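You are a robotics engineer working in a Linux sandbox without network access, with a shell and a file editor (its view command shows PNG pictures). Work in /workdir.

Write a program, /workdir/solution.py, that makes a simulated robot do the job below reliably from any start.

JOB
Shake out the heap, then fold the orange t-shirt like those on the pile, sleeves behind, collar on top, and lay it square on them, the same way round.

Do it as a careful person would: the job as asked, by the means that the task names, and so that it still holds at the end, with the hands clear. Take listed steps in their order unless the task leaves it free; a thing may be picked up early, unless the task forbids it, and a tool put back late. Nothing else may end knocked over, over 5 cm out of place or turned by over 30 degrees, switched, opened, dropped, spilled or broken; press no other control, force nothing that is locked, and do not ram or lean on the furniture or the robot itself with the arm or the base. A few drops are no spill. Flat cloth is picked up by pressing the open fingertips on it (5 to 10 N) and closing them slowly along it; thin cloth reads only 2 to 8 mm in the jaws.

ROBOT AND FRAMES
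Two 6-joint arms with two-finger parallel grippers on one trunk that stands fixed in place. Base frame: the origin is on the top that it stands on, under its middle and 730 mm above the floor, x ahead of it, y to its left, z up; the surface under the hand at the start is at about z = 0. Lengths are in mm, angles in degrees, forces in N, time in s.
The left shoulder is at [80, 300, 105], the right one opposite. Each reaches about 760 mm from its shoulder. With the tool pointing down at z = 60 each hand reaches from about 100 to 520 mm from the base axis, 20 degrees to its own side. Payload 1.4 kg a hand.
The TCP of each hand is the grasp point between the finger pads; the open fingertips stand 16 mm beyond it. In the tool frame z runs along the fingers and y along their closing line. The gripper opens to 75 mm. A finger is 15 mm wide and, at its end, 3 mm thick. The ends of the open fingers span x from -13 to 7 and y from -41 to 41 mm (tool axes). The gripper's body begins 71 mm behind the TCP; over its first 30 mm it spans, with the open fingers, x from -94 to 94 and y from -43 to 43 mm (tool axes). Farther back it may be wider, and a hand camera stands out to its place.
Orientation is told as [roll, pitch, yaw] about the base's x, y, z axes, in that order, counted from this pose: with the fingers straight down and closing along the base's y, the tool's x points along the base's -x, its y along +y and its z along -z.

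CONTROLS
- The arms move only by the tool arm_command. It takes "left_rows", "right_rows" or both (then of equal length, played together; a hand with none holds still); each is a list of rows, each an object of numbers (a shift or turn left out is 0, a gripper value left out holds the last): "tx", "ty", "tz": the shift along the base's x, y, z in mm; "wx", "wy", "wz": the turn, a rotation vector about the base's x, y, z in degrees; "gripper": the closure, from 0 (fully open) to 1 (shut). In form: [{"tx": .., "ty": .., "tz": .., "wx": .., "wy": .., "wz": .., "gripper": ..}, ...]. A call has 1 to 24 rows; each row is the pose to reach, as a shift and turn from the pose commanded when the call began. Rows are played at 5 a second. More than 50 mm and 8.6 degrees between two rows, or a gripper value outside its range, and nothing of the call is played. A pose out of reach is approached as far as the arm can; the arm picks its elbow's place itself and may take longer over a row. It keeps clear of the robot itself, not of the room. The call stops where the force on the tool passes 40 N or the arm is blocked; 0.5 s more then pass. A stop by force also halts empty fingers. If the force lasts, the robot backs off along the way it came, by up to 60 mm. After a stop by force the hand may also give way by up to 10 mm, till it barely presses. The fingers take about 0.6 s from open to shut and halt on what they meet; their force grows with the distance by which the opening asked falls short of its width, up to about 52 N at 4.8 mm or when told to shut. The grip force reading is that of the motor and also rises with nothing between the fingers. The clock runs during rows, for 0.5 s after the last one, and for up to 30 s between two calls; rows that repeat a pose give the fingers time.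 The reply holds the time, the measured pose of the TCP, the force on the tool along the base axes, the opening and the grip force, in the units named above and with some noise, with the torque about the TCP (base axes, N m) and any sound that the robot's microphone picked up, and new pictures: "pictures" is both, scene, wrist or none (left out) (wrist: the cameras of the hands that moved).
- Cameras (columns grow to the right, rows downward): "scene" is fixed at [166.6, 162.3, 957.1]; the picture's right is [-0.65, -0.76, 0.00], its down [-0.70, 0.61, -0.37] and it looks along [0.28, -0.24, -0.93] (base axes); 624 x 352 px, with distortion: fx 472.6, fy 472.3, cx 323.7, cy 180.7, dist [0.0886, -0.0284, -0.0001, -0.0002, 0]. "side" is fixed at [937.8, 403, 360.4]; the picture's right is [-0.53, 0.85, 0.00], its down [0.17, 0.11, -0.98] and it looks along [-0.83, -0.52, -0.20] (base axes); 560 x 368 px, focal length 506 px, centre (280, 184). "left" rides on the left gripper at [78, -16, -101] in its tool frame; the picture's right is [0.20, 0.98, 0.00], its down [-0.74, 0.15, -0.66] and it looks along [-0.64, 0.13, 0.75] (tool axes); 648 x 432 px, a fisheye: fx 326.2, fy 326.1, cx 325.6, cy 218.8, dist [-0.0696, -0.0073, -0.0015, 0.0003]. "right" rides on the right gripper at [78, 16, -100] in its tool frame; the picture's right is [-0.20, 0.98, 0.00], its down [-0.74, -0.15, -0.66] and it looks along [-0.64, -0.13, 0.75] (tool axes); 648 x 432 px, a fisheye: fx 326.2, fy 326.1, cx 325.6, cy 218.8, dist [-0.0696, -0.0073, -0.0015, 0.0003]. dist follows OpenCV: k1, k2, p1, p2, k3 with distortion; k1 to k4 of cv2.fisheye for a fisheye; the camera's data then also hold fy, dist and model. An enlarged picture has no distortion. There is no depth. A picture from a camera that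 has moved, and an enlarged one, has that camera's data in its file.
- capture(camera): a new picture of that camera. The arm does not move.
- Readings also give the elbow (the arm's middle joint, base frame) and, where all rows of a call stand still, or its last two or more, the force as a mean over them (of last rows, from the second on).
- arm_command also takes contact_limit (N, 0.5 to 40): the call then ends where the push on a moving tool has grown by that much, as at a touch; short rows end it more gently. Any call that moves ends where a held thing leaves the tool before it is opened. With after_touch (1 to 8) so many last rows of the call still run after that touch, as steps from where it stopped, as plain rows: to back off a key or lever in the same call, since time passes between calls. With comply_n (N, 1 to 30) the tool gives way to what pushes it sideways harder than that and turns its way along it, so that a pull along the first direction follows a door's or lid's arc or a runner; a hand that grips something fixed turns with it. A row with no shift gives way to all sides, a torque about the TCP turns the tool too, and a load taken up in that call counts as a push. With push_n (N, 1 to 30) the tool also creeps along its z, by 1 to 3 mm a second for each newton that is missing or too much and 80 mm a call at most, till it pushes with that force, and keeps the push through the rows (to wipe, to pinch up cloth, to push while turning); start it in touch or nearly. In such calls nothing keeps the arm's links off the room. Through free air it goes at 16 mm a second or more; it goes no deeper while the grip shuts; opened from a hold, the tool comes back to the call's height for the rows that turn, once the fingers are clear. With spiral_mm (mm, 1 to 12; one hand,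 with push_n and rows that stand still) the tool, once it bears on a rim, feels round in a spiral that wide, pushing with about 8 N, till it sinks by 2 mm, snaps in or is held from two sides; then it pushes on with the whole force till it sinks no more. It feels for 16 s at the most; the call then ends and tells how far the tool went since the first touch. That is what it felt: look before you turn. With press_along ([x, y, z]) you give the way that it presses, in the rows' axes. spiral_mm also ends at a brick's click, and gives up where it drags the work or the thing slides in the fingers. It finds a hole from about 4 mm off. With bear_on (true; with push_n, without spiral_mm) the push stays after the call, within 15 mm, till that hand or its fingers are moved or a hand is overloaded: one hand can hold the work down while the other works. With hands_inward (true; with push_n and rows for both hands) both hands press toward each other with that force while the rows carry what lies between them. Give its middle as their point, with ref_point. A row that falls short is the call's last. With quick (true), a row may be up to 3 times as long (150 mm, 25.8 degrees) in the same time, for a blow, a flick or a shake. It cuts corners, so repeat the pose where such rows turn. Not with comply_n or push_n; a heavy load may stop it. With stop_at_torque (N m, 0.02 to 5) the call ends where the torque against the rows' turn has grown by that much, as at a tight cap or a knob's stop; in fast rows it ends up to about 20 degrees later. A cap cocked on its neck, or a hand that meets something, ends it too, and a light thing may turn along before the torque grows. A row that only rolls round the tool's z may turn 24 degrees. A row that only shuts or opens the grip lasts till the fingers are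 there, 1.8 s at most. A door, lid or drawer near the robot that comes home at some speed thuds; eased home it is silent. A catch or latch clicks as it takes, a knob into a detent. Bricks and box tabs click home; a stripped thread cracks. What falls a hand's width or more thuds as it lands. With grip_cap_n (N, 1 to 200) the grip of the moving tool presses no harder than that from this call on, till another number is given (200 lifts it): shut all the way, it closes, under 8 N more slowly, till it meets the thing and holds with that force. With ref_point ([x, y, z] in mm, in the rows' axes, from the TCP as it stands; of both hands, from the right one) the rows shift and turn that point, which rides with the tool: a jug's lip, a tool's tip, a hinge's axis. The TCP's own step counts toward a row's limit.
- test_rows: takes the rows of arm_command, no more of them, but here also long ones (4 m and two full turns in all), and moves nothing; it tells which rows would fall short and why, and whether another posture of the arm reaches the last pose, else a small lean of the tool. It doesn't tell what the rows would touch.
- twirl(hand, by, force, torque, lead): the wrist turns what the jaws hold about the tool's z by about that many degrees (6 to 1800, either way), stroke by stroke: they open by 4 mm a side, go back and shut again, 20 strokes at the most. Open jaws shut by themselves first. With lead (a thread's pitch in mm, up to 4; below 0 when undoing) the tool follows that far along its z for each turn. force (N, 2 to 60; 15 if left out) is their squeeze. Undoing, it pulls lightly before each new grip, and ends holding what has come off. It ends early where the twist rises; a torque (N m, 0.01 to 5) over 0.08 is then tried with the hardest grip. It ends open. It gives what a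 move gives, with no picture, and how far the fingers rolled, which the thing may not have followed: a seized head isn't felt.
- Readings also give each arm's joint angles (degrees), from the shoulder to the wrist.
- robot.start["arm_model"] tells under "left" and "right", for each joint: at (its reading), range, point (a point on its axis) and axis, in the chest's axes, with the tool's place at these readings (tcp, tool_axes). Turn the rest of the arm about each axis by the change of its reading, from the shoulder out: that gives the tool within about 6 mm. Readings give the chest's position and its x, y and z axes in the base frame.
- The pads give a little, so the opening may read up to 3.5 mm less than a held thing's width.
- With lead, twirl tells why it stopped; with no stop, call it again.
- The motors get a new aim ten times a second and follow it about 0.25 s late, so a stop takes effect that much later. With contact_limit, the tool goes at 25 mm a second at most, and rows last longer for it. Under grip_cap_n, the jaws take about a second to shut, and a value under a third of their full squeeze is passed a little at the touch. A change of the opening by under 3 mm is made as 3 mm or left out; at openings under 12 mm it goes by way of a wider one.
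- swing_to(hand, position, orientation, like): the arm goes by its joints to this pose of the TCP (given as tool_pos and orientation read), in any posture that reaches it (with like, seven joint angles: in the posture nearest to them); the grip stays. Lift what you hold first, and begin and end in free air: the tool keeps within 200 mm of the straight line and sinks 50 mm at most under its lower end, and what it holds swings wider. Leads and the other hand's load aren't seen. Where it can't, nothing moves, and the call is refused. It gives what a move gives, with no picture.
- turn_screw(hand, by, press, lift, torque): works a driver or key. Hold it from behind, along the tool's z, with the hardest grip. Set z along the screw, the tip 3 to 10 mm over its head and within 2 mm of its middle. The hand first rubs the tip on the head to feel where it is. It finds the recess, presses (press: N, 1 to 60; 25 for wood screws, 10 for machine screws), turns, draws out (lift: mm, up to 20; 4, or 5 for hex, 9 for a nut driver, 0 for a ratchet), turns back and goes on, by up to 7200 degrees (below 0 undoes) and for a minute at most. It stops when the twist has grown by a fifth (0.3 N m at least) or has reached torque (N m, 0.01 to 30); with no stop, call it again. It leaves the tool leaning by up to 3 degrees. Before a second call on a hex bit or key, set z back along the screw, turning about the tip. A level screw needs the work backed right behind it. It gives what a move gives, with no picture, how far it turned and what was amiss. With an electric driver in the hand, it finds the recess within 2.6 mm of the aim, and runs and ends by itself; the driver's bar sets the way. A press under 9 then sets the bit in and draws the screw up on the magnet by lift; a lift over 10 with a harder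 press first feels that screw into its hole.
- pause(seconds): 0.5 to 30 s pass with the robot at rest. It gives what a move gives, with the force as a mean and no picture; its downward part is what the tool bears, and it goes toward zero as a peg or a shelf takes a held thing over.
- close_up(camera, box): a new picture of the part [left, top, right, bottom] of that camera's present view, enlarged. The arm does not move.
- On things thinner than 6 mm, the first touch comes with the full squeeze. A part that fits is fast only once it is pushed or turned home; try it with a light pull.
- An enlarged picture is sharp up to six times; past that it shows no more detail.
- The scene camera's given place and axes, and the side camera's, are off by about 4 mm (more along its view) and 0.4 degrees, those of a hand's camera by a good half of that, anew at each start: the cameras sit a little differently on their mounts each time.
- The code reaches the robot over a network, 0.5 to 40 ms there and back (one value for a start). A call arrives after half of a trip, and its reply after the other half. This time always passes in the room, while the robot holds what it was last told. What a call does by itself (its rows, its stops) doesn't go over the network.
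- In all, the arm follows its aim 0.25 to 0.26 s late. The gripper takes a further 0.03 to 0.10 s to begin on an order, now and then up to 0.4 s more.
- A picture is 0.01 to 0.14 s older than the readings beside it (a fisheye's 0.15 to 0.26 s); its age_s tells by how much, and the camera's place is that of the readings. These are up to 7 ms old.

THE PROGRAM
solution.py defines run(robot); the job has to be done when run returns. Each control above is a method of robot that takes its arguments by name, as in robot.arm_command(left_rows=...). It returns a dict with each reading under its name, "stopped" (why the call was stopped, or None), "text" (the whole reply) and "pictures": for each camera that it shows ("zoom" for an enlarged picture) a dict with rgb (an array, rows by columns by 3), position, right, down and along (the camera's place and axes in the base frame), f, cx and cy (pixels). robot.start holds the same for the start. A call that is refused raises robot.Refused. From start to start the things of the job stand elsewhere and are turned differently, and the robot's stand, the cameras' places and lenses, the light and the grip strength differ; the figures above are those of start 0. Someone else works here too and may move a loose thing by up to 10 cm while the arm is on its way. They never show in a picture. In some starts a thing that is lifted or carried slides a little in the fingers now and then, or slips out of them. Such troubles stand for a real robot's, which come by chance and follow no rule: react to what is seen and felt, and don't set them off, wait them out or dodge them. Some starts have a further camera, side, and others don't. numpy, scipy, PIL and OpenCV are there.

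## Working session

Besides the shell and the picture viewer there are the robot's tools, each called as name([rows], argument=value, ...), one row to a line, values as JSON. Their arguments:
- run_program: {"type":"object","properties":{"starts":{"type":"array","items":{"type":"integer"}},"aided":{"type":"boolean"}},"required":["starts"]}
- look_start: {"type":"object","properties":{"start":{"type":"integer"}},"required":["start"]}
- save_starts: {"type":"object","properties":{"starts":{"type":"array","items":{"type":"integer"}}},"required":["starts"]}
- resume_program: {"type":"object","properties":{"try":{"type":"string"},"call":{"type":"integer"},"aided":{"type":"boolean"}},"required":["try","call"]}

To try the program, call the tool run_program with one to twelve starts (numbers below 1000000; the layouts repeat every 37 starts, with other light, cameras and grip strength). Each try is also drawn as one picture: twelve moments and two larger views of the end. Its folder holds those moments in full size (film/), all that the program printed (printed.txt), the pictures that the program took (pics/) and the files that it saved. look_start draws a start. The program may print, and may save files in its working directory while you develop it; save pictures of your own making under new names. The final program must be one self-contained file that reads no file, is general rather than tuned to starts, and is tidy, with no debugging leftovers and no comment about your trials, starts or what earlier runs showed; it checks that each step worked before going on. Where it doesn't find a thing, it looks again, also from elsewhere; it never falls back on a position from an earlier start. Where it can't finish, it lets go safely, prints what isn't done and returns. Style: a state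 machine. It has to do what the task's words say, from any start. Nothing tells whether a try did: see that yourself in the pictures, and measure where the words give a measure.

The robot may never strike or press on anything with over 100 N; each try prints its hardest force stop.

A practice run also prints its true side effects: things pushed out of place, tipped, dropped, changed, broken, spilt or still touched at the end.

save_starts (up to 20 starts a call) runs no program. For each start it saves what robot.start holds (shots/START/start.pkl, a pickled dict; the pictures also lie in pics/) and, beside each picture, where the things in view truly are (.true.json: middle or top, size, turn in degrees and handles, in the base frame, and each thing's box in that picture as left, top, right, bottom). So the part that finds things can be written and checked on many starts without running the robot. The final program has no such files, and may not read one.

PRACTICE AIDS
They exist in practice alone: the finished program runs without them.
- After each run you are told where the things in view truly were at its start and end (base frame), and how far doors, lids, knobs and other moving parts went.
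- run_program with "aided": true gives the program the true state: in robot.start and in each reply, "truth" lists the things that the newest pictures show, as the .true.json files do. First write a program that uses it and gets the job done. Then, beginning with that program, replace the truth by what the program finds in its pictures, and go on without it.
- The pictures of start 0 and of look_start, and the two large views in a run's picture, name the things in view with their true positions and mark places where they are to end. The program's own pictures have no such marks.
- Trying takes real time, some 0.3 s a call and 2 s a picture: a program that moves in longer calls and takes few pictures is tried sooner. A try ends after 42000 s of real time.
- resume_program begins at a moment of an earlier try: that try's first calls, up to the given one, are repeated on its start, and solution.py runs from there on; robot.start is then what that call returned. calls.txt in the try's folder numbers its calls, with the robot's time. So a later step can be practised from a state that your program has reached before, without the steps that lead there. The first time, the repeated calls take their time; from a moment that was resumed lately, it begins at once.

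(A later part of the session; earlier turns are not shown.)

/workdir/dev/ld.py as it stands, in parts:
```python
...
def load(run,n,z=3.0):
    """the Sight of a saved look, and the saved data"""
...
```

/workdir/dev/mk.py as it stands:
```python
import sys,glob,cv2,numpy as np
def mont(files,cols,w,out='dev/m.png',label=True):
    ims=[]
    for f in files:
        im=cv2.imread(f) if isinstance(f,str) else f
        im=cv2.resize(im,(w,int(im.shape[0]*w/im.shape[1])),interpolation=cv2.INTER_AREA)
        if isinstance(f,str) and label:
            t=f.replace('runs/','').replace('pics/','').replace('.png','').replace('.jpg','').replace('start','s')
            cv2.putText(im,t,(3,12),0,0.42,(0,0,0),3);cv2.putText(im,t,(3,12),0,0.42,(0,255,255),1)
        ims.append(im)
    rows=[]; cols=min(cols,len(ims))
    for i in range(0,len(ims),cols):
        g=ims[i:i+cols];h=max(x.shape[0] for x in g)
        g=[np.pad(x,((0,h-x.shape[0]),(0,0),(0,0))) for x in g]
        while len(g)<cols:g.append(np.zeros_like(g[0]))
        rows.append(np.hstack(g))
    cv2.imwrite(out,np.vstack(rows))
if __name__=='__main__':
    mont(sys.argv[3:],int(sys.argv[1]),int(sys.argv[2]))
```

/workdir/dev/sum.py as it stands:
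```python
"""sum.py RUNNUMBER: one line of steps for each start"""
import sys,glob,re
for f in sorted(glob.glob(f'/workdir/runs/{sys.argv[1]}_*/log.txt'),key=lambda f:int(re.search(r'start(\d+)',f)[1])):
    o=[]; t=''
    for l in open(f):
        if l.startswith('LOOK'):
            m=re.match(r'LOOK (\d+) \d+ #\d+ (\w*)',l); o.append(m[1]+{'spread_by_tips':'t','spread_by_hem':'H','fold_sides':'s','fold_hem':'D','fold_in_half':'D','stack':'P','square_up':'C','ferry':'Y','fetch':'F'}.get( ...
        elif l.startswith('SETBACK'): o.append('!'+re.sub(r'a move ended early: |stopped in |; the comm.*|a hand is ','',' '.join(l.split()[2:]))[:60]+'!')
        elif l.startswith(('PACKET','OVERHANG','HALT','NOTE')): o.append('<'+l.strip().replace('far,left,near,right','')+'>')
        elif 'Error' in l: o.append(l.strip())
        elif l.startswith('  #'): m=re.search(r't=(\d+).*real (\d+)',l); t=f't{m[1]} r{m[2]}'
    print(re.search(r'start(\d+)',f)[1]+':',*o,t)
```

```bash
cd /workdir; for r in 022 024 025 027 028 029 038; do echo "== $r"; tail -32 runs/${r}_*/solution.py | grep -v ^STATE | tail -8 | cut -c1-200; ls runs/${r}_*/*.jpg | xargs -n1 basename | tr '\n' ' '; echo; grep -E "^(OVERHANG|NOTE)" runs/${r}_*/log.txt | cut -c1-140; done; for r in 030 031 032 037; do python3 dev/sum.py $r | grep -E "^(4|6|17|25|30|32|41|43|62):" | cut -c1-700; done
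```

```text
== 022
        steps = [(dict(zip(HANDS, p)), rig.opening) for p in seq]
        return robot.test_rows(**{h + '_rows': [dict(zip(ROW_NAMES, r)) for r in rig.rows(h, steps).tolist()] for h in HANDS})
    q0 = np.array([rig.aim[h] for h in HANDS])
    for g in ([[80, 25, 75, 80, 90, 0], [80, 25, 75, 80, 90, 0]], [[110, 25, 75, 80, 90, 0], [0, 25, 75, 80, 90, 0]], [[0, -10, 148, 84, 90, 0], [0, 25, 75, 80, 90, 0]]):
        for seq in (np.linspace(q0, np.array(g, float), 24), [g, q0, g, q0]):
            t = time.time()
            try: r = test(np.array(seq, float)); log(round(time.time() - t, 1), {k: v for k, v in r.items() if k != 'pictures'})
            except Exception as e: log('EXC', e)

== 024
def main(robot):
    j = job_of(robot, (431, 249, 1.2), (156, -183, 18.)); s, f = hem_over(robot, j); ax = heading(f.bearing)
    P = np.array([end_at(s, f, v, -1) + 10 * ax for v in (70, -70)])
    lift = np.array([[0, 3], [15, 60], [60, 140], [130, 200], [190, 260], [190, 330]], float)
    K = np.array([[-125, 270], [-118, 228], [-95, 195], [-55, 160], [-5, 122], [45, 84], [85, 50], [103, 24]], float)
    a = at_height(P.mean(0) + np.outer(lift[:, 0], ax), lift[:, 1]); b = at_height(j.pile.place(K * [1, 0]), 50 + K[:, 1]); M = np.vstack([a, np.linspace(a[-1], b[0], 4)[1:-1], b])
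    plan = j.hands.plan(pair(P, M, np.interp(np.arange(16), [5, 8], [f.bearing, j.pile.bearing]), slant=np.interp(np.arange(16), [0, 15], [15, 0]), opening=52., wipe=at_height(22 * heading(j.pile.bear
    carry_snap(robot, j.hands, plan, [6, 8, 11, 13, 15], 34.); final(robot, j)
p00_side.jpg p01_side.jpg p02_side.jpg p03_side.jpg p04_side.jpg p05_side.jpg p06_side.jpg p07_side.jpg p08_scene.jpg p08_side.jpg p90.jpg p91.jpg v00.jpg v01.jpg v02.jpg 
OVERHANG far,left,near,right [22, 15, 1, 23] corners [[44, -119], [-10, 78], [-49, 37], [20, 3]] neck [-103, -29]
== 025
    for i in range(5):
        tip = next_tuck(j.body)
        if tip is None: break
        j.hands.make(plan_tuck(j.hands, j.body, tip), GENTLE); j.body = trace_body(j.look(5.), j.body.frame)
    carry_snap(robot, j.hands, plan_double(j.hands, j.body), [7], 30.)
    p = trace_packet(j.look(10.), j.body.frame); log('PACKET', p.frame, p.length, p.width, 'call', robot.n)
    plan = min(filter(None, (j.hands.plan({'left': s}) for s in corner_strokes('left', p, j.pile))), key=cost_of)
    carry_snap(robot, j.hands, plan, [6, 8, 12, 15, 17, 19], 34.); final(robot, j)
p00_side.jpg p01_side.jpg p02_side.jpg p03_side.jpg p04_side.jpg p05_side.jpg p06_side.jpg p07_side.jpg p08_side.jpg p09_scene.jpg p09_side.jpg p90.jpg p91.jpg v00.jpg v01.jpg v02.jpg v03.jpg v04.jpg v05.jpg v06.jpg 
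OVERHANG far,left,near,right [-14, 4, 11, 63] corners [[-76, -69], [-65, 29], [-31, -25], [-48, -126]] neck [-115, -53]
== 027
    j.hands.make(j.hands.plan_either(Stroke(way, d, 30., opening=44., wipe=at_height(15 * heading(d), 3.))), CREEP); return True
def main(robot):
    j = job_of(robot, (431, 249, 1.2)); f = Frame(np.array([324., -131.]), 18.); j.around = f.place([[0, 100], [0, -100], [230, 100], [230, -100]])
    p = trace_packet(j.look(10.), f)
    carry_snap(robot, j.hands, plan_lone_stack(j.hands, p, j.pile), [6, 8, 17, 20], 34.)
    for n in range(6):
        k = inspect_pile(j.eyes, j.pile); snap(robot, ('side',))
        if n == 5 or not tug(robot, j, k): break
p00_side.jpg p01_side.jpg p02_side.jpg p03_side.jpg p04_side.jpg p05_side.jpg p06_side.jpg p07_side.jpg p08_side.jpg p09_side.jpg p10_side.jpg v00.jpg v01.jpg v02.jpg v03.jpg v04.jpg v05.jpg v06.jpg 
OVERHANG far,left,near,right [-14, 30, 66, -9] med [-31, 11, 21, -21] collar -32 7.5 False ([[-84, -55, 67], [-93, 68, 54], [-180, 19, 45], 
NOTE corners [[6, 102], [79, -60], [-64, -85], [-128, 76]] lack [99, 35, 25, 12]
OVERHANG far,left,near,right [18, 31, -22, 0] med [13, 14, -39, -34] collar 42 4.4 False ([[-63, -24, 67], [17, 98, 46], [-76, 125, 38], [21
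NOTE corners [[114, 93], [113, -69], [-57, -59], [-81, 121]] lack [0, 14, 43, 8]
OVERHANG far,left,near,right [-2, 45, 19, 35] med [-14, 20, 5, 16] collar 62 4.8 False ([[-109, -58, 56], [16, 99, 47], [-67, 140, 18], [-15
NOTE corners [[98, 96], [78, -106], [-90, -91], [-77, 135]] lack [7, 27, 0, 12]
OVERHANG far,left,near,right [1, 45, 5, 23] med [-5, 20, 0, 11] collar 54 3.6 False ([[-94, -72, 58], [16, 99, 46], [-67, 140, 18], [-11, 6,
NOTE corners [[100, 98], [108, -81], [-70, -105], [-77, 135]] lack [5, 2, 19, 12]
OVERHANG far,left,near,right [1, 41, 13, 31] med [-10, 16, 1, 14] collar 60 4.2 False ([[-104, -65, 56], [16, 99, 46], [-67, 140, 18], [-12,
NOTE corners [[106, 85], [84, -90], [-86, -99], [-79, 133]] lack [0, 21, 3, 10]
OVERHANG far,left,near,right [5, 43, -1, 31] med [-1, 20, -6, 16] collar 58 3.8 False ([[-92, -73, 58], [16, 99, 46], [-68, 139, 22], [-5, 3
== 028
    for a, b in ((3, 6), (6, 8), (8, 12), (12, 15), (15, -3)):
        H.advance(plan, slice(a, b), 30.); H.check_hold(plan); snap(robot, ('side',))
    spread_open(H, plan, -4, 8.); H.advance(plan, slice(-3, None), GENTLE)
    inspect_pile(j.eyes, j.pile); snap(robot, ('side',))
    for u in (0, -60):
        plan = H.plan({'left': Stroke(at_height(j.pile.place([[u, 0]]), PILE_TOP + 6.), j.pile.bearing + 90., 5., opening=0.)})
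        H.rig.travel({'left': plan['left'].postures[0]}); H.advance(plan, slice(1, 3), GENTLE); spread_open(H, plan, 2, 5.); H.advance(plan, slice(-3, None), GENTLE)
        inspect_pile(j.eyes, j.pile); snap(robot, ('side',))
p00_side.jpg p01_side.jpg p02_side.jpg p03_side.jpg p04_side.jpg p05_side.jpg p06_side.jpg p07_side.jpg p08_side.jpg v00.jpg v01.jpg v02.jpg v03.jpg v04.jpg 
NOTE flipped at call 20
OVERHANG far,left,near,right [-12, -6, 25, -1] med [-18, -20, 16, -10] collar -5 5.9 False ([[-60, -34, 64], [-50, 6, 78], [-87, 36, 67], [-
OVERHANG far,left,near,right [-12, -4, 23, 0] med [-17, -18, 14, -4] collar -6 5.3 False ([[-59, -39, 65], [-48, 11, 75], [-89, 38, 67], [-4
OVERHANG far,left,near,right [-12, 16, 24, 0] med [-19, -10, 16, -16] collar 4 5.6 False ([[-61, -31, 54], [-47, 28, 66], [-89, 62, 66], [-5
== 029
    for a, b in ((3, 12), (12, -3)):
        H.advance(plan, slice(a, b), 36.); H.check_hold(plan); snap(robot, ('side',))
    spread_open(H, plan, -4, 8.); H.advance(plan, slice(-3, None), GENTLE)
def main(robot):
    j = job_of(robot, (431, 249, 1.2)); p = flip_on_table(robot, j); lone(robot, j, p, 45.)
    for n in range(5):
        k = inspect_pile(j.eyes, j.pile); zoom(robot)
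        if n == 4 or not tug(robot, j, k): break
p00_side.jpg p01_side.jpg p02_z.jpg p03_z.jpg p04_z.jpg p05_z.jpg p06_z.jpg v00.jpg v01.jpg v02.jpg v03.jpg v04.jpg v05.jpg v06.jpg 
OVERHANG far,left,near,right [-12, -8, 28, -1] med [-27, -24, 17, -11] collar -10 6.9 False ([[-47, -58, 64], [-79, 9, 75], [-125, 43, 52], 
NOTE corners [[73, 50], [79, -60], [-100, -80], [-124, 76]] lack [46, 35, 8, 12]
OVERHANG far,left,near,right [17, 23, -13, -39] med [8, 18, -26, -44] collar -2 4.5 False ([[-18, -24, 65], [-43, 44, 76], [-95, 70, 57], [3
NOTE corners [[82, 106], [113, -35], [-71, -41], [-92, 112]] lack [23, 48, 50, 0]
OVERHANG far,left,near,right [17, 21, 11, -6] med [5, 8, -4, -13] collar -25 4.4 False ([[-27, -40, 52], [-45, 35, 70], [-98, 58, 58], [18, 
NOTE corners [[72, 108], [113, -37], [-82, -79], [-96, 110]] lack [33, 46, 12, 0]
OVERHANG far,left,near,right [16, 19, 5, 11] med [6, -8, -7, 7] collar -14 4.3 False ([[-27, -42, 51], [-37, 27, 73], [-87, 60, 59], [23, 8,
NOTE corners [[101, 66], [110, -83], [-88, -83], [-82, 113]] lack [18, 0, 6, 7]
OVERHANG far,left,near,right [24, 17, 3, 0] med [15, 4, -10, -3] collar -14 4.9 False ([[-29, -40, 51], [-33, 35, 73], [-86, 61, 57], [28, 2
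== 038
        H.advance(plan, slice(a, c), GENTLE); H.check_hold(plan); a = c; zoom(robot, (K[c - 3, :2] + hitch[c - 3]) / 2)
    H.let_go(plan)
def main(robot):
    if robot.start['time_s'] < 1: return Job(robot).run()
    j = job_of(robot, (125, -533, 173)); f = Frame(np.array([551., -126.]), 207.4); j.around = f.ahead(110).place(CORNERS * FOLDED_HALF)
    p = trace_packet(j.look(10.), f)
    slide(robot, j, p, opening=46., wipe=at_height(15 * heading(j.pile.bearing), 4.))
    inspect_pile(j.eyes, j.pile); zoom(robot, j.pile.origin)
p00_z.jpg p01_z.jpg p02_z.jpg p03_z.jpg p04_z.jpg p05_z.jpg p06_z.jpg v00.jpg v01.jpg 
OVERHANG far,left,near,right [0, 23, 4, -5] b [3, 8, 7, 5] skew -4 fill 0.80 collar -20 3.6 flaw 0.98 True 98.0
17: t85 r97
30: t82 r94
32: t82 r89
41: !the arms find no free way! t77 r84
43: t81 r87
62: !the arms find no free way! t71 r76
4: 0t 1t 2t 3t 4t 5t 6t 7surv 8H 9H 10H 11H 12t 13t 14t 15t 16t 17t 18t 19H 20H 21H 22H 23H <HALT time> t1149 r7700
6: 0t 1H 2H 3H 4s 5s 6s 7s 8D <PACKET [399, -195] 22.6 [204, 195] fill 0.88> 9P <PACKET [551, -126] 207.4 [216, 193] fill 0.89> 10Y <OVERHANG  [16, 3, -18, 21] b [11, 5, 11, 18] skew 2 fill 0.58 collar -40 4.4 flaw 2.09 True 105.0> 11C <OVERHANG  [17, -13, -45, 18] b [3, 11, 7, 13] skew 7 fill 0.70 collar -0 4.3 flaw 1.79 False 106.0> 12shak 13F 14t 15t 16t 17H 18H 19H 20s 21s 22s 23s 24D !empty! 25D <PACKET [377, -209] 28.4 [205, 187] fill 0.92> 26P <PACKET [519, -140] 199.6 [226, 188] fill 0.91> 27Y <OVERHANG  [9, -2, 14, 12] b [6, 25, 5, 5] skew 5 fill 0.68 collar -23 2.1 flaw 1.60 True 105.0> 28C <OVERHANG  [14, 8, 16, -2] b [2, 18, 3, 12] skew 3 fill 0.68 collar -19 5.3 flaw 1.59 True 1
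25: 0t 1t 2H 3H 4H 5t 6t 7H 8H 9H 10s 11s 12s 13s 14D <PACKET [316, 147] -20.8 [217, 197] fill 0.85> 15P <PACKET [448, 101] 155.5 [237, 191] fill 0.86> 16Y <OVERHANG  [13, 19, 25, -23] b [1, 51, 2, 3] skew 14 fill 0.67 collar -36 6.8 flaw 2.84 True 108.0> 17C !out of reach! !out of reach! !out of reach! !out of reach! <OVERHANG  [40, 50, -22, -15] b [10, 18, 9, 14] skew 0 fill 0.66 collar 21 3.2 flaw 2.00 True 109.0> 18C <OVERHANG  [38, 51, -17, 8] b [10, 17, 10, 3] skew -2 fill 0.71 collar -29 2.4 flaw 2.37 False 107.0> 19shak 20F 21t 22t 23t 24H 25H 26H 27H !out of reach! !out of reach! 28H !out of reach! !out of reach! 29H !out of reach! !out of reach! 30t 31t <HALT time> t1066 r7719
32: 0t 1t 2t 3H 4H 5s 6s 7s 8s 9D <PACKET [274, 93] 26.6 [218, 198] fill 0.91> 10P <PACKET [419, 172] 209.6 [237, 242] fill 0.85> 11t 12t 13t 14t 15H 16H 17t 18H 19H 20t 21t 22H 23H 24H 25s 26s 27s 28s 29D <HALT time> t1003 r7646
17: 0t 1t 2H 3s 4s 5s 6s 7D <PACKET [384, -162] 23.9 [213, 187] fill 0.90> 8P <PACKET [537, -98] 202.4 [263, 199] fill 0.81> 9t 10t 11t 12t 13t 14t 15t 16H 17H 18H 19t 20H 21s 22s 23s 24s 25D <PACKET [336, -161] 21.8 [198, 189] fill 0.92> 26P <PACKET [490, -103] 196.0 [229, 182] fill 0.90> 27Y <OVERHANG  [13, -9, 1, 7] b [5, 13, 5, 19] skew 2 fill 0.69 collar -33 8.4 flaw 1.55 True 108.0> 28C <OVERHANG  [11, -3, 8, -23] b [7, 6, 10, 6] skew 5 fill 0.83 collar -12 5.2 flaw 1.06 True 109.0> 29C <OVERHANG  [14, -12, 0, -3] b [3, 7, 11, 13] skew -2 fill 0.82 collar -9 5.7 flaw 0.88 True 106.0> 30C <HALT time> t1091 r5819
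30: 0t 1t 2H 3s 4s 5s 6s 7D <PACKET [342, 102] -33.4 [200, 195] fill 0.92> 8P <PACKET [465, 14] 148.0 [215, 189] fill 0.93> 9Y <OVERHANG  [7, 2, -14, 11] b [2, 13, 9, 5] skew 7 fill 0.78 collar -6 3.4 flaw 1.12 True 97.0> 10C !the arms find no free way! <OVERHANG  [8, 2, -15, 12] b [2, 13, 8, 6] skew 7 fill 0.77 collar -7 3.4 flaw 1.13 True 97.0> 11C <OVERHANG  [1, -14, -3, 15] b [6, 3, 10, 4] skew 1 fill 0.83 collar 5 3.5 flaw 0.85 True 96.0> 12C !the arms find no free way! <OVERHANG  [3, -14, -3, 14] b [7, 4, 10, 3] skew 1 fill 0.83 collar 4 3.5 flaw 0.85 True 96.0> 13C t494 r2833ls: cannot access 'runs/022_*/*.jpg': No such file or directory
basename: missing operand
Try 'basename --help' for more information.
```

```bash
cd /workdir; tail -32 runs/038_*/solution.py | grep -v ^STATE | tail -27 | cut -c1-330; grep -v "^  #" runs/038_*/log.txt | cut -c1-250; python3 dev/mk.py 5 380 runs/038_*/*.jpg
```

```text
CAP = 5800
@wrapped(Job, 'square_up')
def _(old, self):
    r = old(self)
    if r is not State.SQUARE_UP: snap(SPY[0])
    if r is State.SHAKE_OUT and time.time() - SPY[0].t0 > CAP - 2200: raise Halt('checked')
    return r

def zoom(robot, xy, half=95):
    P = robot.capture(camera='scene')['pictures']['scene']; d = at_height(xy, 30.) - P['position']; u, v = np.array([d @ P['right'], d @ P['down']]) / (d @ P['along']) * P['f'] + [P['cx'], P['cy']]
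    u = int(np.clip(u, half, 623 - half)); v = int(np.clip(v, half, 351 - half))
    cv2.imwrite('p%02d_z.jpg' % NSNAP[0], robot.close_up(camera='scene', box=[u - half, v - half, u + half, v + half])['pictures']['zoom']['rgb'][..., ::-1]); NSNAP[0] += 1
def slide(robot, j, p, inset=6., across=0., low=22., high=30., **manner):
    H = j.hands; b = p.frame.bearing - 180; a0 = p.frame.place([165 + inset, 0]); e = j.pile.bearing - 360
    K = dense([[*a0, b], [*a0 + [45, -15], -35], [465, -330, -85], [440, -490, -130], [*j.pile.place([-230, 0]), e], [*j.pile.place([104 - inset - 165, 0]), e]], 5)
    hitch = K[:, :2] + 165 * heading(K[:, 2]); u = j.pile.local(hitch)[:, 0]
    z = np.where(np.arange(len(K)) > 12, np.interp(u, [-200, -130], [low, PILE_TOP + high]), low); z[0] = 3; z[-1] = PILE_TOP + 16
    plan = H.plan({'right': Stroke(at_height(hitch, z), K[:, 2] + across, 5., **manner)}); H.pinch(plan); a = 3
    for c in (8, 13, 18, 22, 25, len(K) + 2):
        H.advance(plan, slice(a, c), GENTLE); H.check_hold(plan); a = c; zoom(robot, (K[c - 3, :2] + hitch[c - 3]) / 2)
    H.let_go(plan)
def main(robot):
    if robot.start['time_s'] < 1: return Job(robot).run()
    j = job_of(robot, (125, -533, 173)); f = Frame(np.array([551., -126.]), 207.4); j.around = f.ahead(110).place(CORNERS * FOLDED_HALF)
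    p = trace_packet(j.look(10.), f)
    slide(robot, j, p, opening=46., wipe=at_height(15 * heading(j.pile.bearing), 4.))
    inspect_pile(j.eyes, j.pile); zoom(robot, j.pile.origin)
PACKET [551, -125] 208.0 [215, 193] fill 0.89
LOOK 0 0 #8   call 8 area 36912 {'own_corners': [[414, -241, 7], [359, -148, 1], [477, -239, 20], [439, -197, 22]], 'neck': [370, -233, 3], 'top_z': 58, 'lies_open': 0.28}
PINCH [('r', (0, 10, 0), (0, 0, 0), 1.2)]
OVERHANG far,left,near,right [0, 23, 4, -5] b [3, 8, 7, 5] skew -4 fill 0.80 collar -20 3.6 flaw 0.98 True 98.0
LACKS [[0, 2], [24, 0], [0, -15], [-45, 0]] ([[-70, -23, 40], [-68, 125, 27], [-21, -51, 74], [-32, 5, 67]], [-106, 11])
LOOK 1 1 #40   call 40 area 38524 {'own_corners': [[197, -519, 40], [177, -665, 27], [152, -485, 74], [156, -542, 67]], 'neck': [229, -557, 30], 'top_z': 98, 'lies_open': 0.28}
```

View /workdir/dev/m.png

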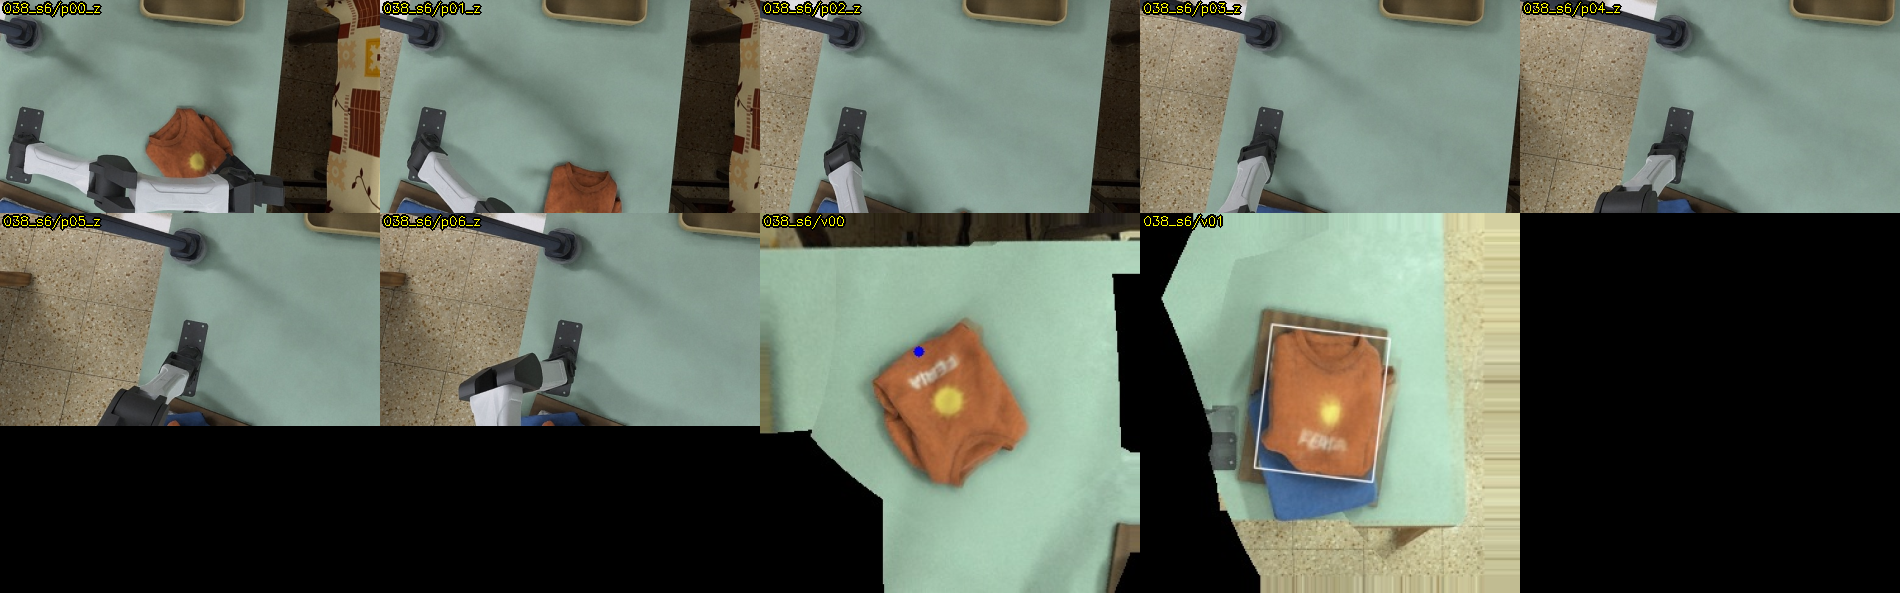

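```bash
cd /workdir; cat dev/t30.py; python3 dev/t30.py 045 | cut -c1-260; python3 - <<'E'
import pickle
S=pickle.load(open('/workdir/runs/045_start2/look12.pkl','rb'))
for k,v in S['truth'].items(): print(k,v)
E
```

```text
"""landings of runs, measured in the packet's own axes: t30.py RUNNO..."""
exec(open('/workdir/dev/ld.py').read())
def stacked_of(run,n):
    s,D=load(run,n,58.); b=D['truth'].get('folded blue t-shirt') if 'truth' in D else None
    b=b or pickle.load(open(f'/workdir/runs/{run}/survey.pkl','rb'))['truth']['folded blue t-shirt']
    pile=Frame(np.array(b['centre'][:2]),wrap(b['yaw']-90)); views=iter(unpack(D['views'])); e=D['eyes']; e.look_down=lambda *a: next(views)
    return inspect_pile(e,pile),D
def picture(k,text):
    g=Grid([[-150,-150],[150,150]],0.,1.); im=show(k.sight.grid.sample(k.sight.mosaic.tint,k.pile.place(g.points)))
    cv2.rectangle(im,(150-94,150-114),(150+94,150+114),(255,255,255),1); cv2.putText(im,text,(3,12),0,.45,(0,255,255),1); return im
if __name__=='__main__':
  F=[]
  for no in sys.argv[1:]:
    for f in sorted(glob.glob(f'/workdir/runs/{no}_*/log.txt')):
        run=f.split('/')[-2]; fl=None; L=open(f).read().split('\n')
        for i,l in enumerate(L):
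            if l.startswith('PINCH'): pin=l
            if l.startswith('PACKET'): pk=l
            if '-> SQUARE_UP' in l: fl=(l.split()[1],pin,pk)
            if fl and l.startswith('LOOK') and 'square_up' in l:
                try: k,D=stacked_of(run,int(l.split()[1]))
                except Exception as e: print(run,e); fl=None; continue
                f=k.sight.midline(k.pile,-70,80); loc=f.local(k.sight.outline); w=k.sight.reach(f.turned(90),[-80,0,70])+k.sight.reach(f.turned(-90),[80,0,-70])
                c,_=k.sight.find(COLLAR_END,k.pile.turned(180).ahead(100))
                print(run,fl[0],'pile',int(k.pile.bearing),'skew %.0f'%wrap(f.bearing-k.pile.bearing),'off',R0(k.pile.local(f.origin)[1]),'u',R0([loc[:,0].min(),loc[:,0].max()]),'w',R0(w),R0(np.ptp(loc[:,1])),'collar',R0(f.local(c.origin)[1]),'|',fl[2][7:-10],''.join(sorted(re.findall(r"'(\w', \(.*?\), \(.*?\))",fl[1]))).replace(' ','').replace("',",''))
                F.append(picture(k,run+fl[0][0])); fl=None
  mont(F,7,270)
045_start13 stack pile -24 skew 2 off -9 u [-135, 115] w [190, 240, 235] 258 collar 11 | [361, -222] 216.8 [182, 206] l(0,0,0),(0,-20,15)r(0,0,0),(0,-20,15)
045_start15 stack pile 2 skew -2 off 1 u [-135, 111] w [178, 218, 224] 224 collar -35 | [344, -191] 186.2 [192, 197] l(0,0,0),(0,-10,0)r(0,0,0),(0,-20,15)
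045_start18 stack pile 9 skew 1 off 1 u [-134, 112] w [206, 234, 236] 243 collar 18 | [322, -193] 181.0 [190, 204] l(0,0,0),(0,0,0)r(-15,0,0),(-15,-10,15)
045_start2 stack pile 22 skew -1 off 6 u [-134, 113] w [192, 215, 224] 225 collar 5 | [329, -206] 201.3 [185, 198] l(0,0,0),(0,0,0)r(0,0,0),(0,-40,0)
045_start6 stack pile 172 skew 27 off 6 u [-123, 119] w [117, 129, 129] 138 collar -2 | [367, -233] 207.1 [189, 196] r(0,0,0),(15,0,0)
045_start7 stack pile 0 skew -0 off -2 u [-132, 117] w [208, 210, 218] 221 collar -10 | [324, -225] 189.8 [195, 204] l(0,0,0),(0,-10,0)r(0,0,0),(0,-10,15)
045_start8 stack pile 8 skew -1 off 5 u [-126, 115] w [206, 212, 218] 219 collar 16 | [332, -253] 199.6 [228, 204] l(15,0,0),(15,-10,0)r(-15,0,0),(-15,-20,15)
orange t-shirt {'name': 'orange t-shirt', 'centre': [410.0, 171.0, 64.0], 'corners': [[275.0, 235.0, 43.0], [344.0, 36.0, 50.0], [532.0, 120.0, 77.0], [476.0, 291.0, 73.0]], 'top_z': 92.0, 'own_corners': [[370.0, 93.0, 60.0], [339.0, 215.0, 51.0], [369.0, 159.0, 61.0], [358.0, 128.0, 56.0]], 'lies_open': 0.34, 'neck': [284.0, 140.0, 39.0]}
folded blue t-shirt {'name': 'folded blue t-shirt', 'centre': [408.0, 166.0, 39.0], 'size': [189.0, 229.0, 21.0], 'yaw': 112.0, 'tilt': 0, 'foot_top_z': [29.0, 50.0]}
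folded white t-shirt {'name': 'folded white t-shirt', 'centre': [406.0, 177.0, 18.0], 'size': [189.0, 229.0, 21.0], 'yaw': 109.0, 'tilt': 0, 'foot_top_z': [6.0, 30.0]}
linen board {'name': 'linen board', 'centre': [407.0, 171.0, 4.0], 'size': [230.0, 270.0, 8.0], 'yaw': 111.0, 'tilt': 0, 'foot_top_z': [0.0, 8.0]}
small wash basket {'name': 'small wash basket', 'centre': [99.0, -576.0, 33.0], 'size': [260.0, 280.0, 66.0], 'yaw': 94.0, 'tilt': 0, 'foot_top_z': [0.0, 66.0]}
```

View /workdir/dev/m.png

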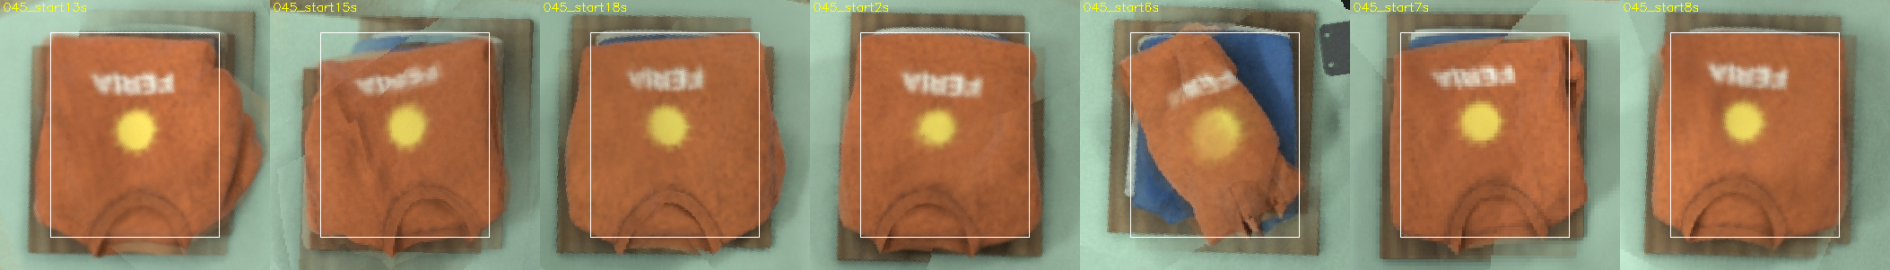

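```bash
cd /workdir; for s in 13 15 18 2 7 8 25 10 6; do echo "== $s  $(ls runs/045_start$s/pics | grep -c 000_side)"; grep -E "^(BODY|STATE|PINCH|PACKET|LACKS)" runs/045_start$s/log.txt | awk '/-> FOLD_SIDES/{f=1} f' | grep -v "^PINCH" | awk 'NR<=2{print} /fold_sides -> FOLD_IN_HALF/{g=1} g{print; n++} n>6{exit}' | cut -c1-210; done
```

```text
== 13  2
STATE shake_out -> FOLD_SIDES call 126 t 172 real 888 cpu 1.5
BODY [229, -300] 33 len 398 k 4.6 [156, 156, 153, 152, 147, 160, 169] [156, 159, 161, 163, 202, 223, 176]
STATE fold_sides -> FOLD_IN_HALF call 172 t 256 real 1239 cpu 0.3
BODY [222, -304] 33 len 390 k 3.3 [78, 82, 85, 89, 90, 96, 88] [79, 82, 89, 92, 96, 96, 95]
STATE fold_in_half -> STACK call 177 t 273 real 1473 cpu 0.8
PACKET [361, -222] 216.8 [182, 206] fill 0.92
STATE stack -> SQUARE_UP call 198 t 317 real 1920 cpu 1.4
LACKS [[0, 3], [3, 0], [-28, 0], [-7, 7]] ([[-66, -17, 57], [-62, 53, 55], [-72, 32, 69], [-19, -93, 9]], [-131, 4])
LACKS [[2, 2], [14, 0], [-25, 0], [-6, 2]] ([[-66, -17, 54], [-63, 50, 54], [-47, 24, 81], [-14, -144, 11]], [-70, 17])
== 15  2
STATE shake_out -> FOLD_SIDES call 126 t 171 real 955 cpu 1.6
BODY [153, -228] 10 len 420 k 2.8 [154, 156, 157, 158, 159, 231, 229] [157, 155, 156, 159, 162, 227, 225]
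STATE fold_sides -> FOLD_IN_HALF call 182 t 280 real 1440 cpu 0.4
BODY [149, -231] 10 len 418 k 3.4 [78, 87, 93, 97, 101, 101, 94] [76, 83, 94, 101, 97, 92, 81]
STATE fold_in_half -> STACK call 188 t 298 real 1669 cpu 0.9
PACKET [344, -191] 186.2 [192, 197] fill 0.90
STATE stack -> SQUARE_UP call 208 t 337 real 2132 cpu 1.3
LACKS [[28, 0], [0, -1], [-6, -10], [0, 0]] ([[-89, -59, 62], [-105, 38, 56], [-81, 66, 60], [55, -62, 65]], [-120, -23])
LACKS [[31, 0], [8, 0], [-7, -9], [0, 0]] ([[-82, -66, 66], [-103, 41, 61], [-54, 82, 66], [36, -94, 54]], [-57, 13])
== 18  2
STATE shake_out -> FOLD_SIDES call 143 t 209 real 1287 cpu 2.1
BODY [138, -208] 10 len 406 k 3.5 [154, 151, 154, 158, 159, 204, 168] [153, 157, 161, 161, 161, 189, 169]
STATE fold_sides -> FOLD_IN_HALF call 187 t 290 real 1715 cpu 0.3
BODY [137, -204] 7 len 405 k 2.6 [74, 82, 91, 97, 100, 103, 103] [71, 85, 89, 93, 89, 82, 77]
STATE fold_in_half -> STACK call 192 t 306 real 1930 cpu 1.2
PACKET [322, -193] 181.0 [190, 204] fill 0.91
STATE stack -> SQUARE_UP call 213 t 350 real 2428 cpu 1.4
LACKS [[9, 0], [0, -5], [-4, -9], [-2, 0]] ([[-72, -49, 61], [-92, 39, 60], [-25, 39, 62], [0, -88, 21]], [-129, 13])
LACKS [[22, 0], [0, -10], [-54, 0], [-5, 13]] ([[-66, -50, 59], [-86, 42, 61], [22, 59, 57], [30, -96, 48]], [-98, -6])
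== 2  2
STATE shake_out -> FOLD_SIDES call 188 t 302 real 2195 cpu 1.6
BODY [176, -272] 22 len 407 k 3.7 [132, 160, 160, 159, 154, 196, 217] [148, 151, 157, 156, 156, 229, 225]
STATE fold_sides -> FOLD_IN_HALF call 231 t 379 real 2588 cpu 0.3
BODY [168, -266] 20 len 410 k 3.4 [75, 86, 95, 96, 96, 92, 84] [76, 84, 89, 95, 96, 92, 81]
STATE fold_in_half -> STACK call 237 t 398 real 2781 cpu 0.7
PACKET [329, -206] 201.3 [185, 198] fill 0.92
STATE stack -> SQUARE_UP call 256 t 434 real 3046 cpu 1.2
LACKS [[0, 0], [3, -2], [0, -8], [-6, 0]] ([[-63, -53, 60], [-45, 72, 51], [-38, 9, 61], [-60, -16, 56]], [-124, 24])
LACKS [[1, 6], [3, 0], [-43, 0], [-40, 12]] ([[-58, -55, 53], [-42, 70, 51], [10, 93, 68], [-11, -105, 14]], [-57, 13])
== 7  2
STATE shake_out -> FOLD_SIDES call 200 t 329 real 2429 cpu 1.5
BODY [159, -257] 14 len 401 k 4.8 [158, 149, 146, 142, 138, 184, 131] [157, 155, 155, 158, 160, 216, 242]
STATE fold_sides -> FOLD_IN_HALF call 254 t 442 real 2957 cpu 0.3
BODY [140, -267] 14 len 413 k 5.5 [74, 81, 88, 95, 96, 89, 81] [74, 85, 100, 91, 86, 80, 72]
STATE fold_in_half -> STACK call 259 t 464 real 3168 cpu 1.2
PACKET [324, -225] 189.8 [195, 204] fill 0.82
STATE stack -> SQUARE_UP call 280 t 504 real 3433 cpu 1.2
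LACKS [[11, 0], [0, -2], [-18, 0], [0, 3]] ([[-61, -46, 61], [-72, 37, 53], [-30, 4, 60], [-39, 14, 58]], [-120, -11])
LACKS [[17, 0], [1, -8], [-34, -1], [-21, 0]] ([[-39, -43, 61], [-58, 42, 53], [41, 78, 59], [24, -60, 55]], [-95, -1])
== 8  2
STATE shake_out -> FOLD_SIDES call 154 t 231 real 1557 cpu 1.6
BODY [164, -305] 19 len 416 k 4.3 [155, 153, 152, 155, 156, 172, 183] [154, 158, 157, 157, 157, 210, 222]
STATE fold_sides -> FOLD_IN_HALF call 200 t 318 real 2075 cpu 0.3
BODY [164, -308] 18 len 417 k 3.0 [74, 82, 89, 93, 91, 88, 82] [72, 85, 93, 97, 96, 92, 85]
STATE fold_in_half -> STACK call 205 t 334 real 2336 cpu 0.9
PACKET [332, -253] 199.6 [228, 204] fill 0.88
STATE stack -> SQUARE_UP call 226 t 373 real 2806 cpu 1.3
LACKS [[0, 0], [0, -1], [-1, -8], [-10, 0]] ([[-58, -28, 69], [-48, 34, 61], [-23, -14, 65], [-59, -15, 71]], [-117, 20])
LACKS [[0, 0], [0, 0], [-6, -6], [-16, 0]] ([[-48, -27, 59], [-37, 35, 61], [-14, -14, 65], [-48, -13, 60]], [-107, 24])
== 25  2
STATE shake_out -> FOLD_SIDES call 134 t 199 real 1460 cpu 1.5
BODY [190, 257] -33 len 416 k 3.7 [157, 157, 159, 161, 156, 213, 224] [157, 155, 158, 157, 156, 195, 185]
STATE fold_sides -> FOLD_IN_HALF call 176 t 278 real 1911 cpu 0.3
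BODY [183, 249] -32 len 415 k 4.8 [78, 89, 98, 104, 99, 91, 81] [77, 88, 96, 99, 96, 92, 102]
STATE fold_in_half -> STACK call 181 t 294 real 2152 cpu 0.8
PACKET [345, 148] 155.4 [240, 223] fill 0.84
STATE stack -> SHAKE_OUT call 189 t 305 real 2183 cpu 0.5
== 10  2
STATE shake_out -> FOLD_SIDES call 191 t 320 real 2387 cpu 1.7
BODY [268, -409] 36 len 392 k 2.9 [153, 152, 151, 151, 151, 197, 210] [152, 154, 156, 157, 192, 173, 149]
STATE fold_sides -> FOLD_IN_HALF call 236 t 405 real 2788 cpu 0.3
BODY [255, -416] 35 len 393 k 2.7 [81, 77, 74, 87, 88, 85, 85] [81, 83, 84, 83, 91, 92, 94]
STATE fold_in_half -> STACK call 241 t 423 real 2951 cpu 1.0
PACKET [396, -330] 216.5 [198, 203] fill 0.81
STATE stack -> SHAKE_OUT call 255 t 440 real 2977 cpu 1.2
== 6  2
STATE shake_out -> FOLD_SIDES call 166 t 268 real 1792 cpu 1.6
BODY [214, -299] 27 len 409 k 2.5 [156, 157, 159, 159, 158, 221, 213] [157, 158, 160, 161, 159, 187, 157]
STATE fold_sides -> FOLD_IN_HALF call 210 t 349 real 2286 cpu 0.3
BODY [214, -301] 26 len 410 k 3.1 [80, 82, 88, 91, 89, 90, 82] [78, 85, 89, 97, 96, 93, 90]
STATE fold_in_half -> STACK call 215 t 366 real 2493 cpu 0.8
PACKET [367, -233] 207.1 [189, 196] fill 0.92
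STATE stack -> SQUARE_UP call 236 t 414 real 2948 cpu 3.6
LACKS [[24, 0], [11, -81], [-24, 0], [0, 60]] ([[-39, -26, 89], [-24, -4, 93], [-9, -42, 83], [-32, 19, 63]], [-115, -51])
LACKS [[0, 76], [0, 0], [-28, 0], [-8, 95]] ([[-34, -78, 85], [-11, -62, 92], [-8, -100, 77], [-9, -37, 64]], [-107, -83])
```

```bash
cd /workdir; cat dev/t31.py dev/t6.py dev/ld.py dev/ed.py; grep -E "^(PILE|LAYDOWN)" runs/045_start10/log.txt
```

```text
__name__='x'; exec(open('/workdir/dev/t6.py').read()); __name__='__main__'
def why(H,strokes):
    R={h:Route(H,h,s) for h,s in strokes.items()}
    print({h:(round(float(r.cost),1),np.nonzero(np.isinf(r.costs).all(1))[0].tolist()) for h,r in R.items()})
    if np.isinf(cost_of(R)): return
    ok=H.keep_apart(R)
    for h,r in R.items():
        p=dense(r.postures,2); pl=r.arm.pose(p)[0]
        print('  ',h,[att(r,i) for i in range(0,len(r.postures),2)][:8],'dev',int(norm(pl-dense(pl[::2],2)).max()),'own',int(own_gap(r.arm.balls(p)).min()))
    if len(R)==2: print('   gaps',R0(arms_gap(*[r.arm.balls(dense(r.postures,2)) for r in R.values()]))[:26])
def spy(H,n=1):
    old=H.plan; c=[0]
    def plan(strokes):
        if len(list(strokes.values())[0].way)>1 and c[0]<n: c[0]+=1; why(H,strokes)
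        return old(strokes)
    H.plan=plan
if __name__=='__main__':
  for s in map(int,sys.argv[1:]):
    H,pile,l,f=setup(s); print(s); spy(H,4 if s==4 else 1)
    (plan_ferry if s==4 else plan_carry)(H,fake_packet(f),pile)
exec(open('/workdir/dev/ld.py').read())
def survey_of(s): return sorted(glob.glob(f'/workdir/runs/0[1-9]*_start{s}/survey.pkl'))[-1].split('/')[-2]
def pile_of(run): b=pickle.load(open(f'/workdir/runs/{run}/survey.pkl','rb'))['truth']['folded blue t-shirt']; return Frame(np.array(b['centre'][:2]),wrap(b['yaw']-88.7))
def fake_packet(f): g=f.ahead(195).turned(180); return Packet(fake_sight(g.place([[0,93],[0,-93],[210,-86],[210,86]])),g,210.,186.)
b=lambda p: p and ' '.join(f'{h}{a[:2]}{e}{c:.0f}'.replace(' ','') for h,a,e,c in sorted(brief(p)))
def setup(s):
    r=survey_of(s); H=hands_of(r); l=next(find_lanes(H.table,283.,FLAT_SHAPE)); return H,pile_of(r),l,Frame(l.end-35*heading(l.bearing),l.bearing)
def one(s):
    H,pile,l,f=setup(s); B=fake_body(f); c=lambda p:p and int(cost_of(p)); P=fake_packet(f)
    d=plan_double(H,fake_body(f,84.)); st=plan_carry(H,P,pile) or plan_ferry(H,P,pile)
    print(s,R0(l.end),int(l.bearing),int(l.run),[c(plan_tuck(H,B,B.outermost(s,*k))) for s in(1,-1) for k in((42,50),(225,999))],d and R0(f.local(d['left'].stroke.way[0])),c(d),'|',b(st),st and int(pile.local(list(st.values())[0].stroke.way[-9])[0]),'in',int(H.table.grid.sample(H.table.inland,B.sight.outline).min()),'cl',int(H.table.grid.sample(H.table.clearance,B.sight.outline).min()),flush=True)
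def each(one):
    import multiprocessing as mp
    with mp.Pool(2) as p: p.map(one,[int(a) for a in sys.argv[1:]] or range(37),1)
if __name__=='__main__': each(one)
import glob,pickle,sys,time,json
sys.path.insert(0,'/workdir/dev')
exec(compile(''.join(open(f).read() for f in sorted(glob.glob('/workdir/dev/src/*.py'))),'src','exec'))
from fake import Fake
from mk import mont
np.set_printoptions(precision=1,suppress=True,linewidth=200)
def R0(x): return np.round(np.asarray(x, float)).astype(int).tolist()
def unpack(vs): return [View(h,cv2.imdecode(b,1)[...,::-1].copy(),j) for h,b,j in vs]
def rig_of(start):
    f=Fake(globals()); f.start=start; return Rig(f)
def top(im): return np.ascontiguousarray(np.swapaxes(im,0,1)[::-1,::-1,::-1]).clip(0,255).astype('u1')
def rect(t): return np.array(t['centre'][:2])+np.array([[1,1],[1,-1],[-1,-1],[-1,1]])*t['size'][:2]/2@turn(2,t['yaw'])[:2,:2].T
def truth0(s):
    T={}
    for f in glob.glob(f'/workdir/shots/{s%37}/pics/*.true.json'):
        for t in json.load(open(f))['things']: T[t['name']]=t
    return T
def show(tint): return top(np.exp(tint)*[140,168,146])
_S={}
def load(run,n,z=3.0):
    """the Sight of a saved look, and the saved data"""
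    import os
    D=pickle.load(open(f'/workdir/runs/{run}/look{n:02d}.pkl','rb'))
    if run not in _S:
        f=f'/workdir/runs/{run}/survey.pkl'
        S=pickle.load(open(f if os.path.exists(f) else glob.glob('/workdir/runs/*_start'+run.split('start')[1].split('_')[0]+'/survey.pkl')[-1],'rb')); _S[run]=rig_of(S['start'])
    rig=_S[run]; rig.arms={h:Arm(h,e) for h,e in D['errors'].items()}
    eyes=Eyes.__new__(Eyes); eyes.rig=rig; eyes.table_colour=D['colour']; D['eyes']=eyes
    m=Mosaic(eyes,unpack(D['views']),Grid(D['outline'],150.,2.),z); return Sight(m,m.mask(is_orange)),D
def hands_of(run):
    S=pickle.load(open(f'/workdir/runs/{run}/survey.pkl','rb'))
    rig=rig_of(S['start']); rig.arms={h:Arm(h,e) for h,e in S['errors'].items()}; tb=Table(); eyes=Eyes.__new__(Eyes); eyes.rig=rig; eyes.table_colour=S['colour']; tb.chart(eyes,unpack(S['views'])); return Hands(rig,tb)
def att(r, i):
    k = np.nanargmin(np.abs(r.choices[i] - r.postures[i]).sum(1)); return (int(wrap(TWIST[k] - 90, 180)), int(LEAN[k]), int(ROLL[k]))
def brief(plan): return plan and [(h[0], att(r, 2), att(r, -4), round(float(r.cost), 1)) for h, r in plan.items()]
def fake_sight(poly):
    class M: pass
    m=M(); m.grid=Grid(poly,150.,2.); m.seen=np.ones(m.grid.shape,bool); return Sight(m,m.grid.fill(poly))
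def fake_body(f,half=150.):
    H=np.array([[0,150],[245,150],[225,195],[320,235],[375,150],[415,55],[402,0]],float); H[:,1]=np.minimum(H[:,1],half) if half<150 else H[:,1]
    return Body(fake_sight(f.place(np.vstack([H,H[::-1]*[1,-1]]))),f,402.,1.)
def fake_packet(f):
    g=Frame(f.place([208,0]),f.bearing); return Packet(fake_sight(g.place([[0,92],[0,-92],[204,-90],[204,90]])),g,204.,184.)
def edit(p,*pairs):
    p='/workdir/dev/'+p; s=open(p).read()
    for a,b in pairs:
        assert a in s,(p,a); s=s.replace(a,b)
    open(p,'w').write(s)
def cut(p,a,b,new):
    p='/workdir/dev/'+p; s=open(p).read(); i=s.index(a); j=s.index(b,i) if b else len(s); open(p,'w').write(s[:i]+new+s[j:])
PILE [517, 100] 3.3 ('truth at', [3, 0], -0.3)
LAYDOWN span 461 [240, -280, 10] run 446 pull 5 True
LAYDOWN span 283 [280, -390, 10] run 444 pull 6 True
LAYDOWN span 475 [240, -280, 10] run 438 pull 4 True
LAYDOWN span 313 [240, -280, 10] run 446 pull 12 True
LAYDOWN span 383 [240, -280, 10] run 446 pull 8 True
LAYDOWN span 283 [280, -390, 10] run 444 pull 4 True
PILE [515, 101] 2.7 ('truth at', [5, 0], -0.7)
LAYDOWN span 259 [240, -280, 10] run 446 pull 2 True
LAYDOWN span 350 [240, -280, 10] run 446 pull 8 True
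```

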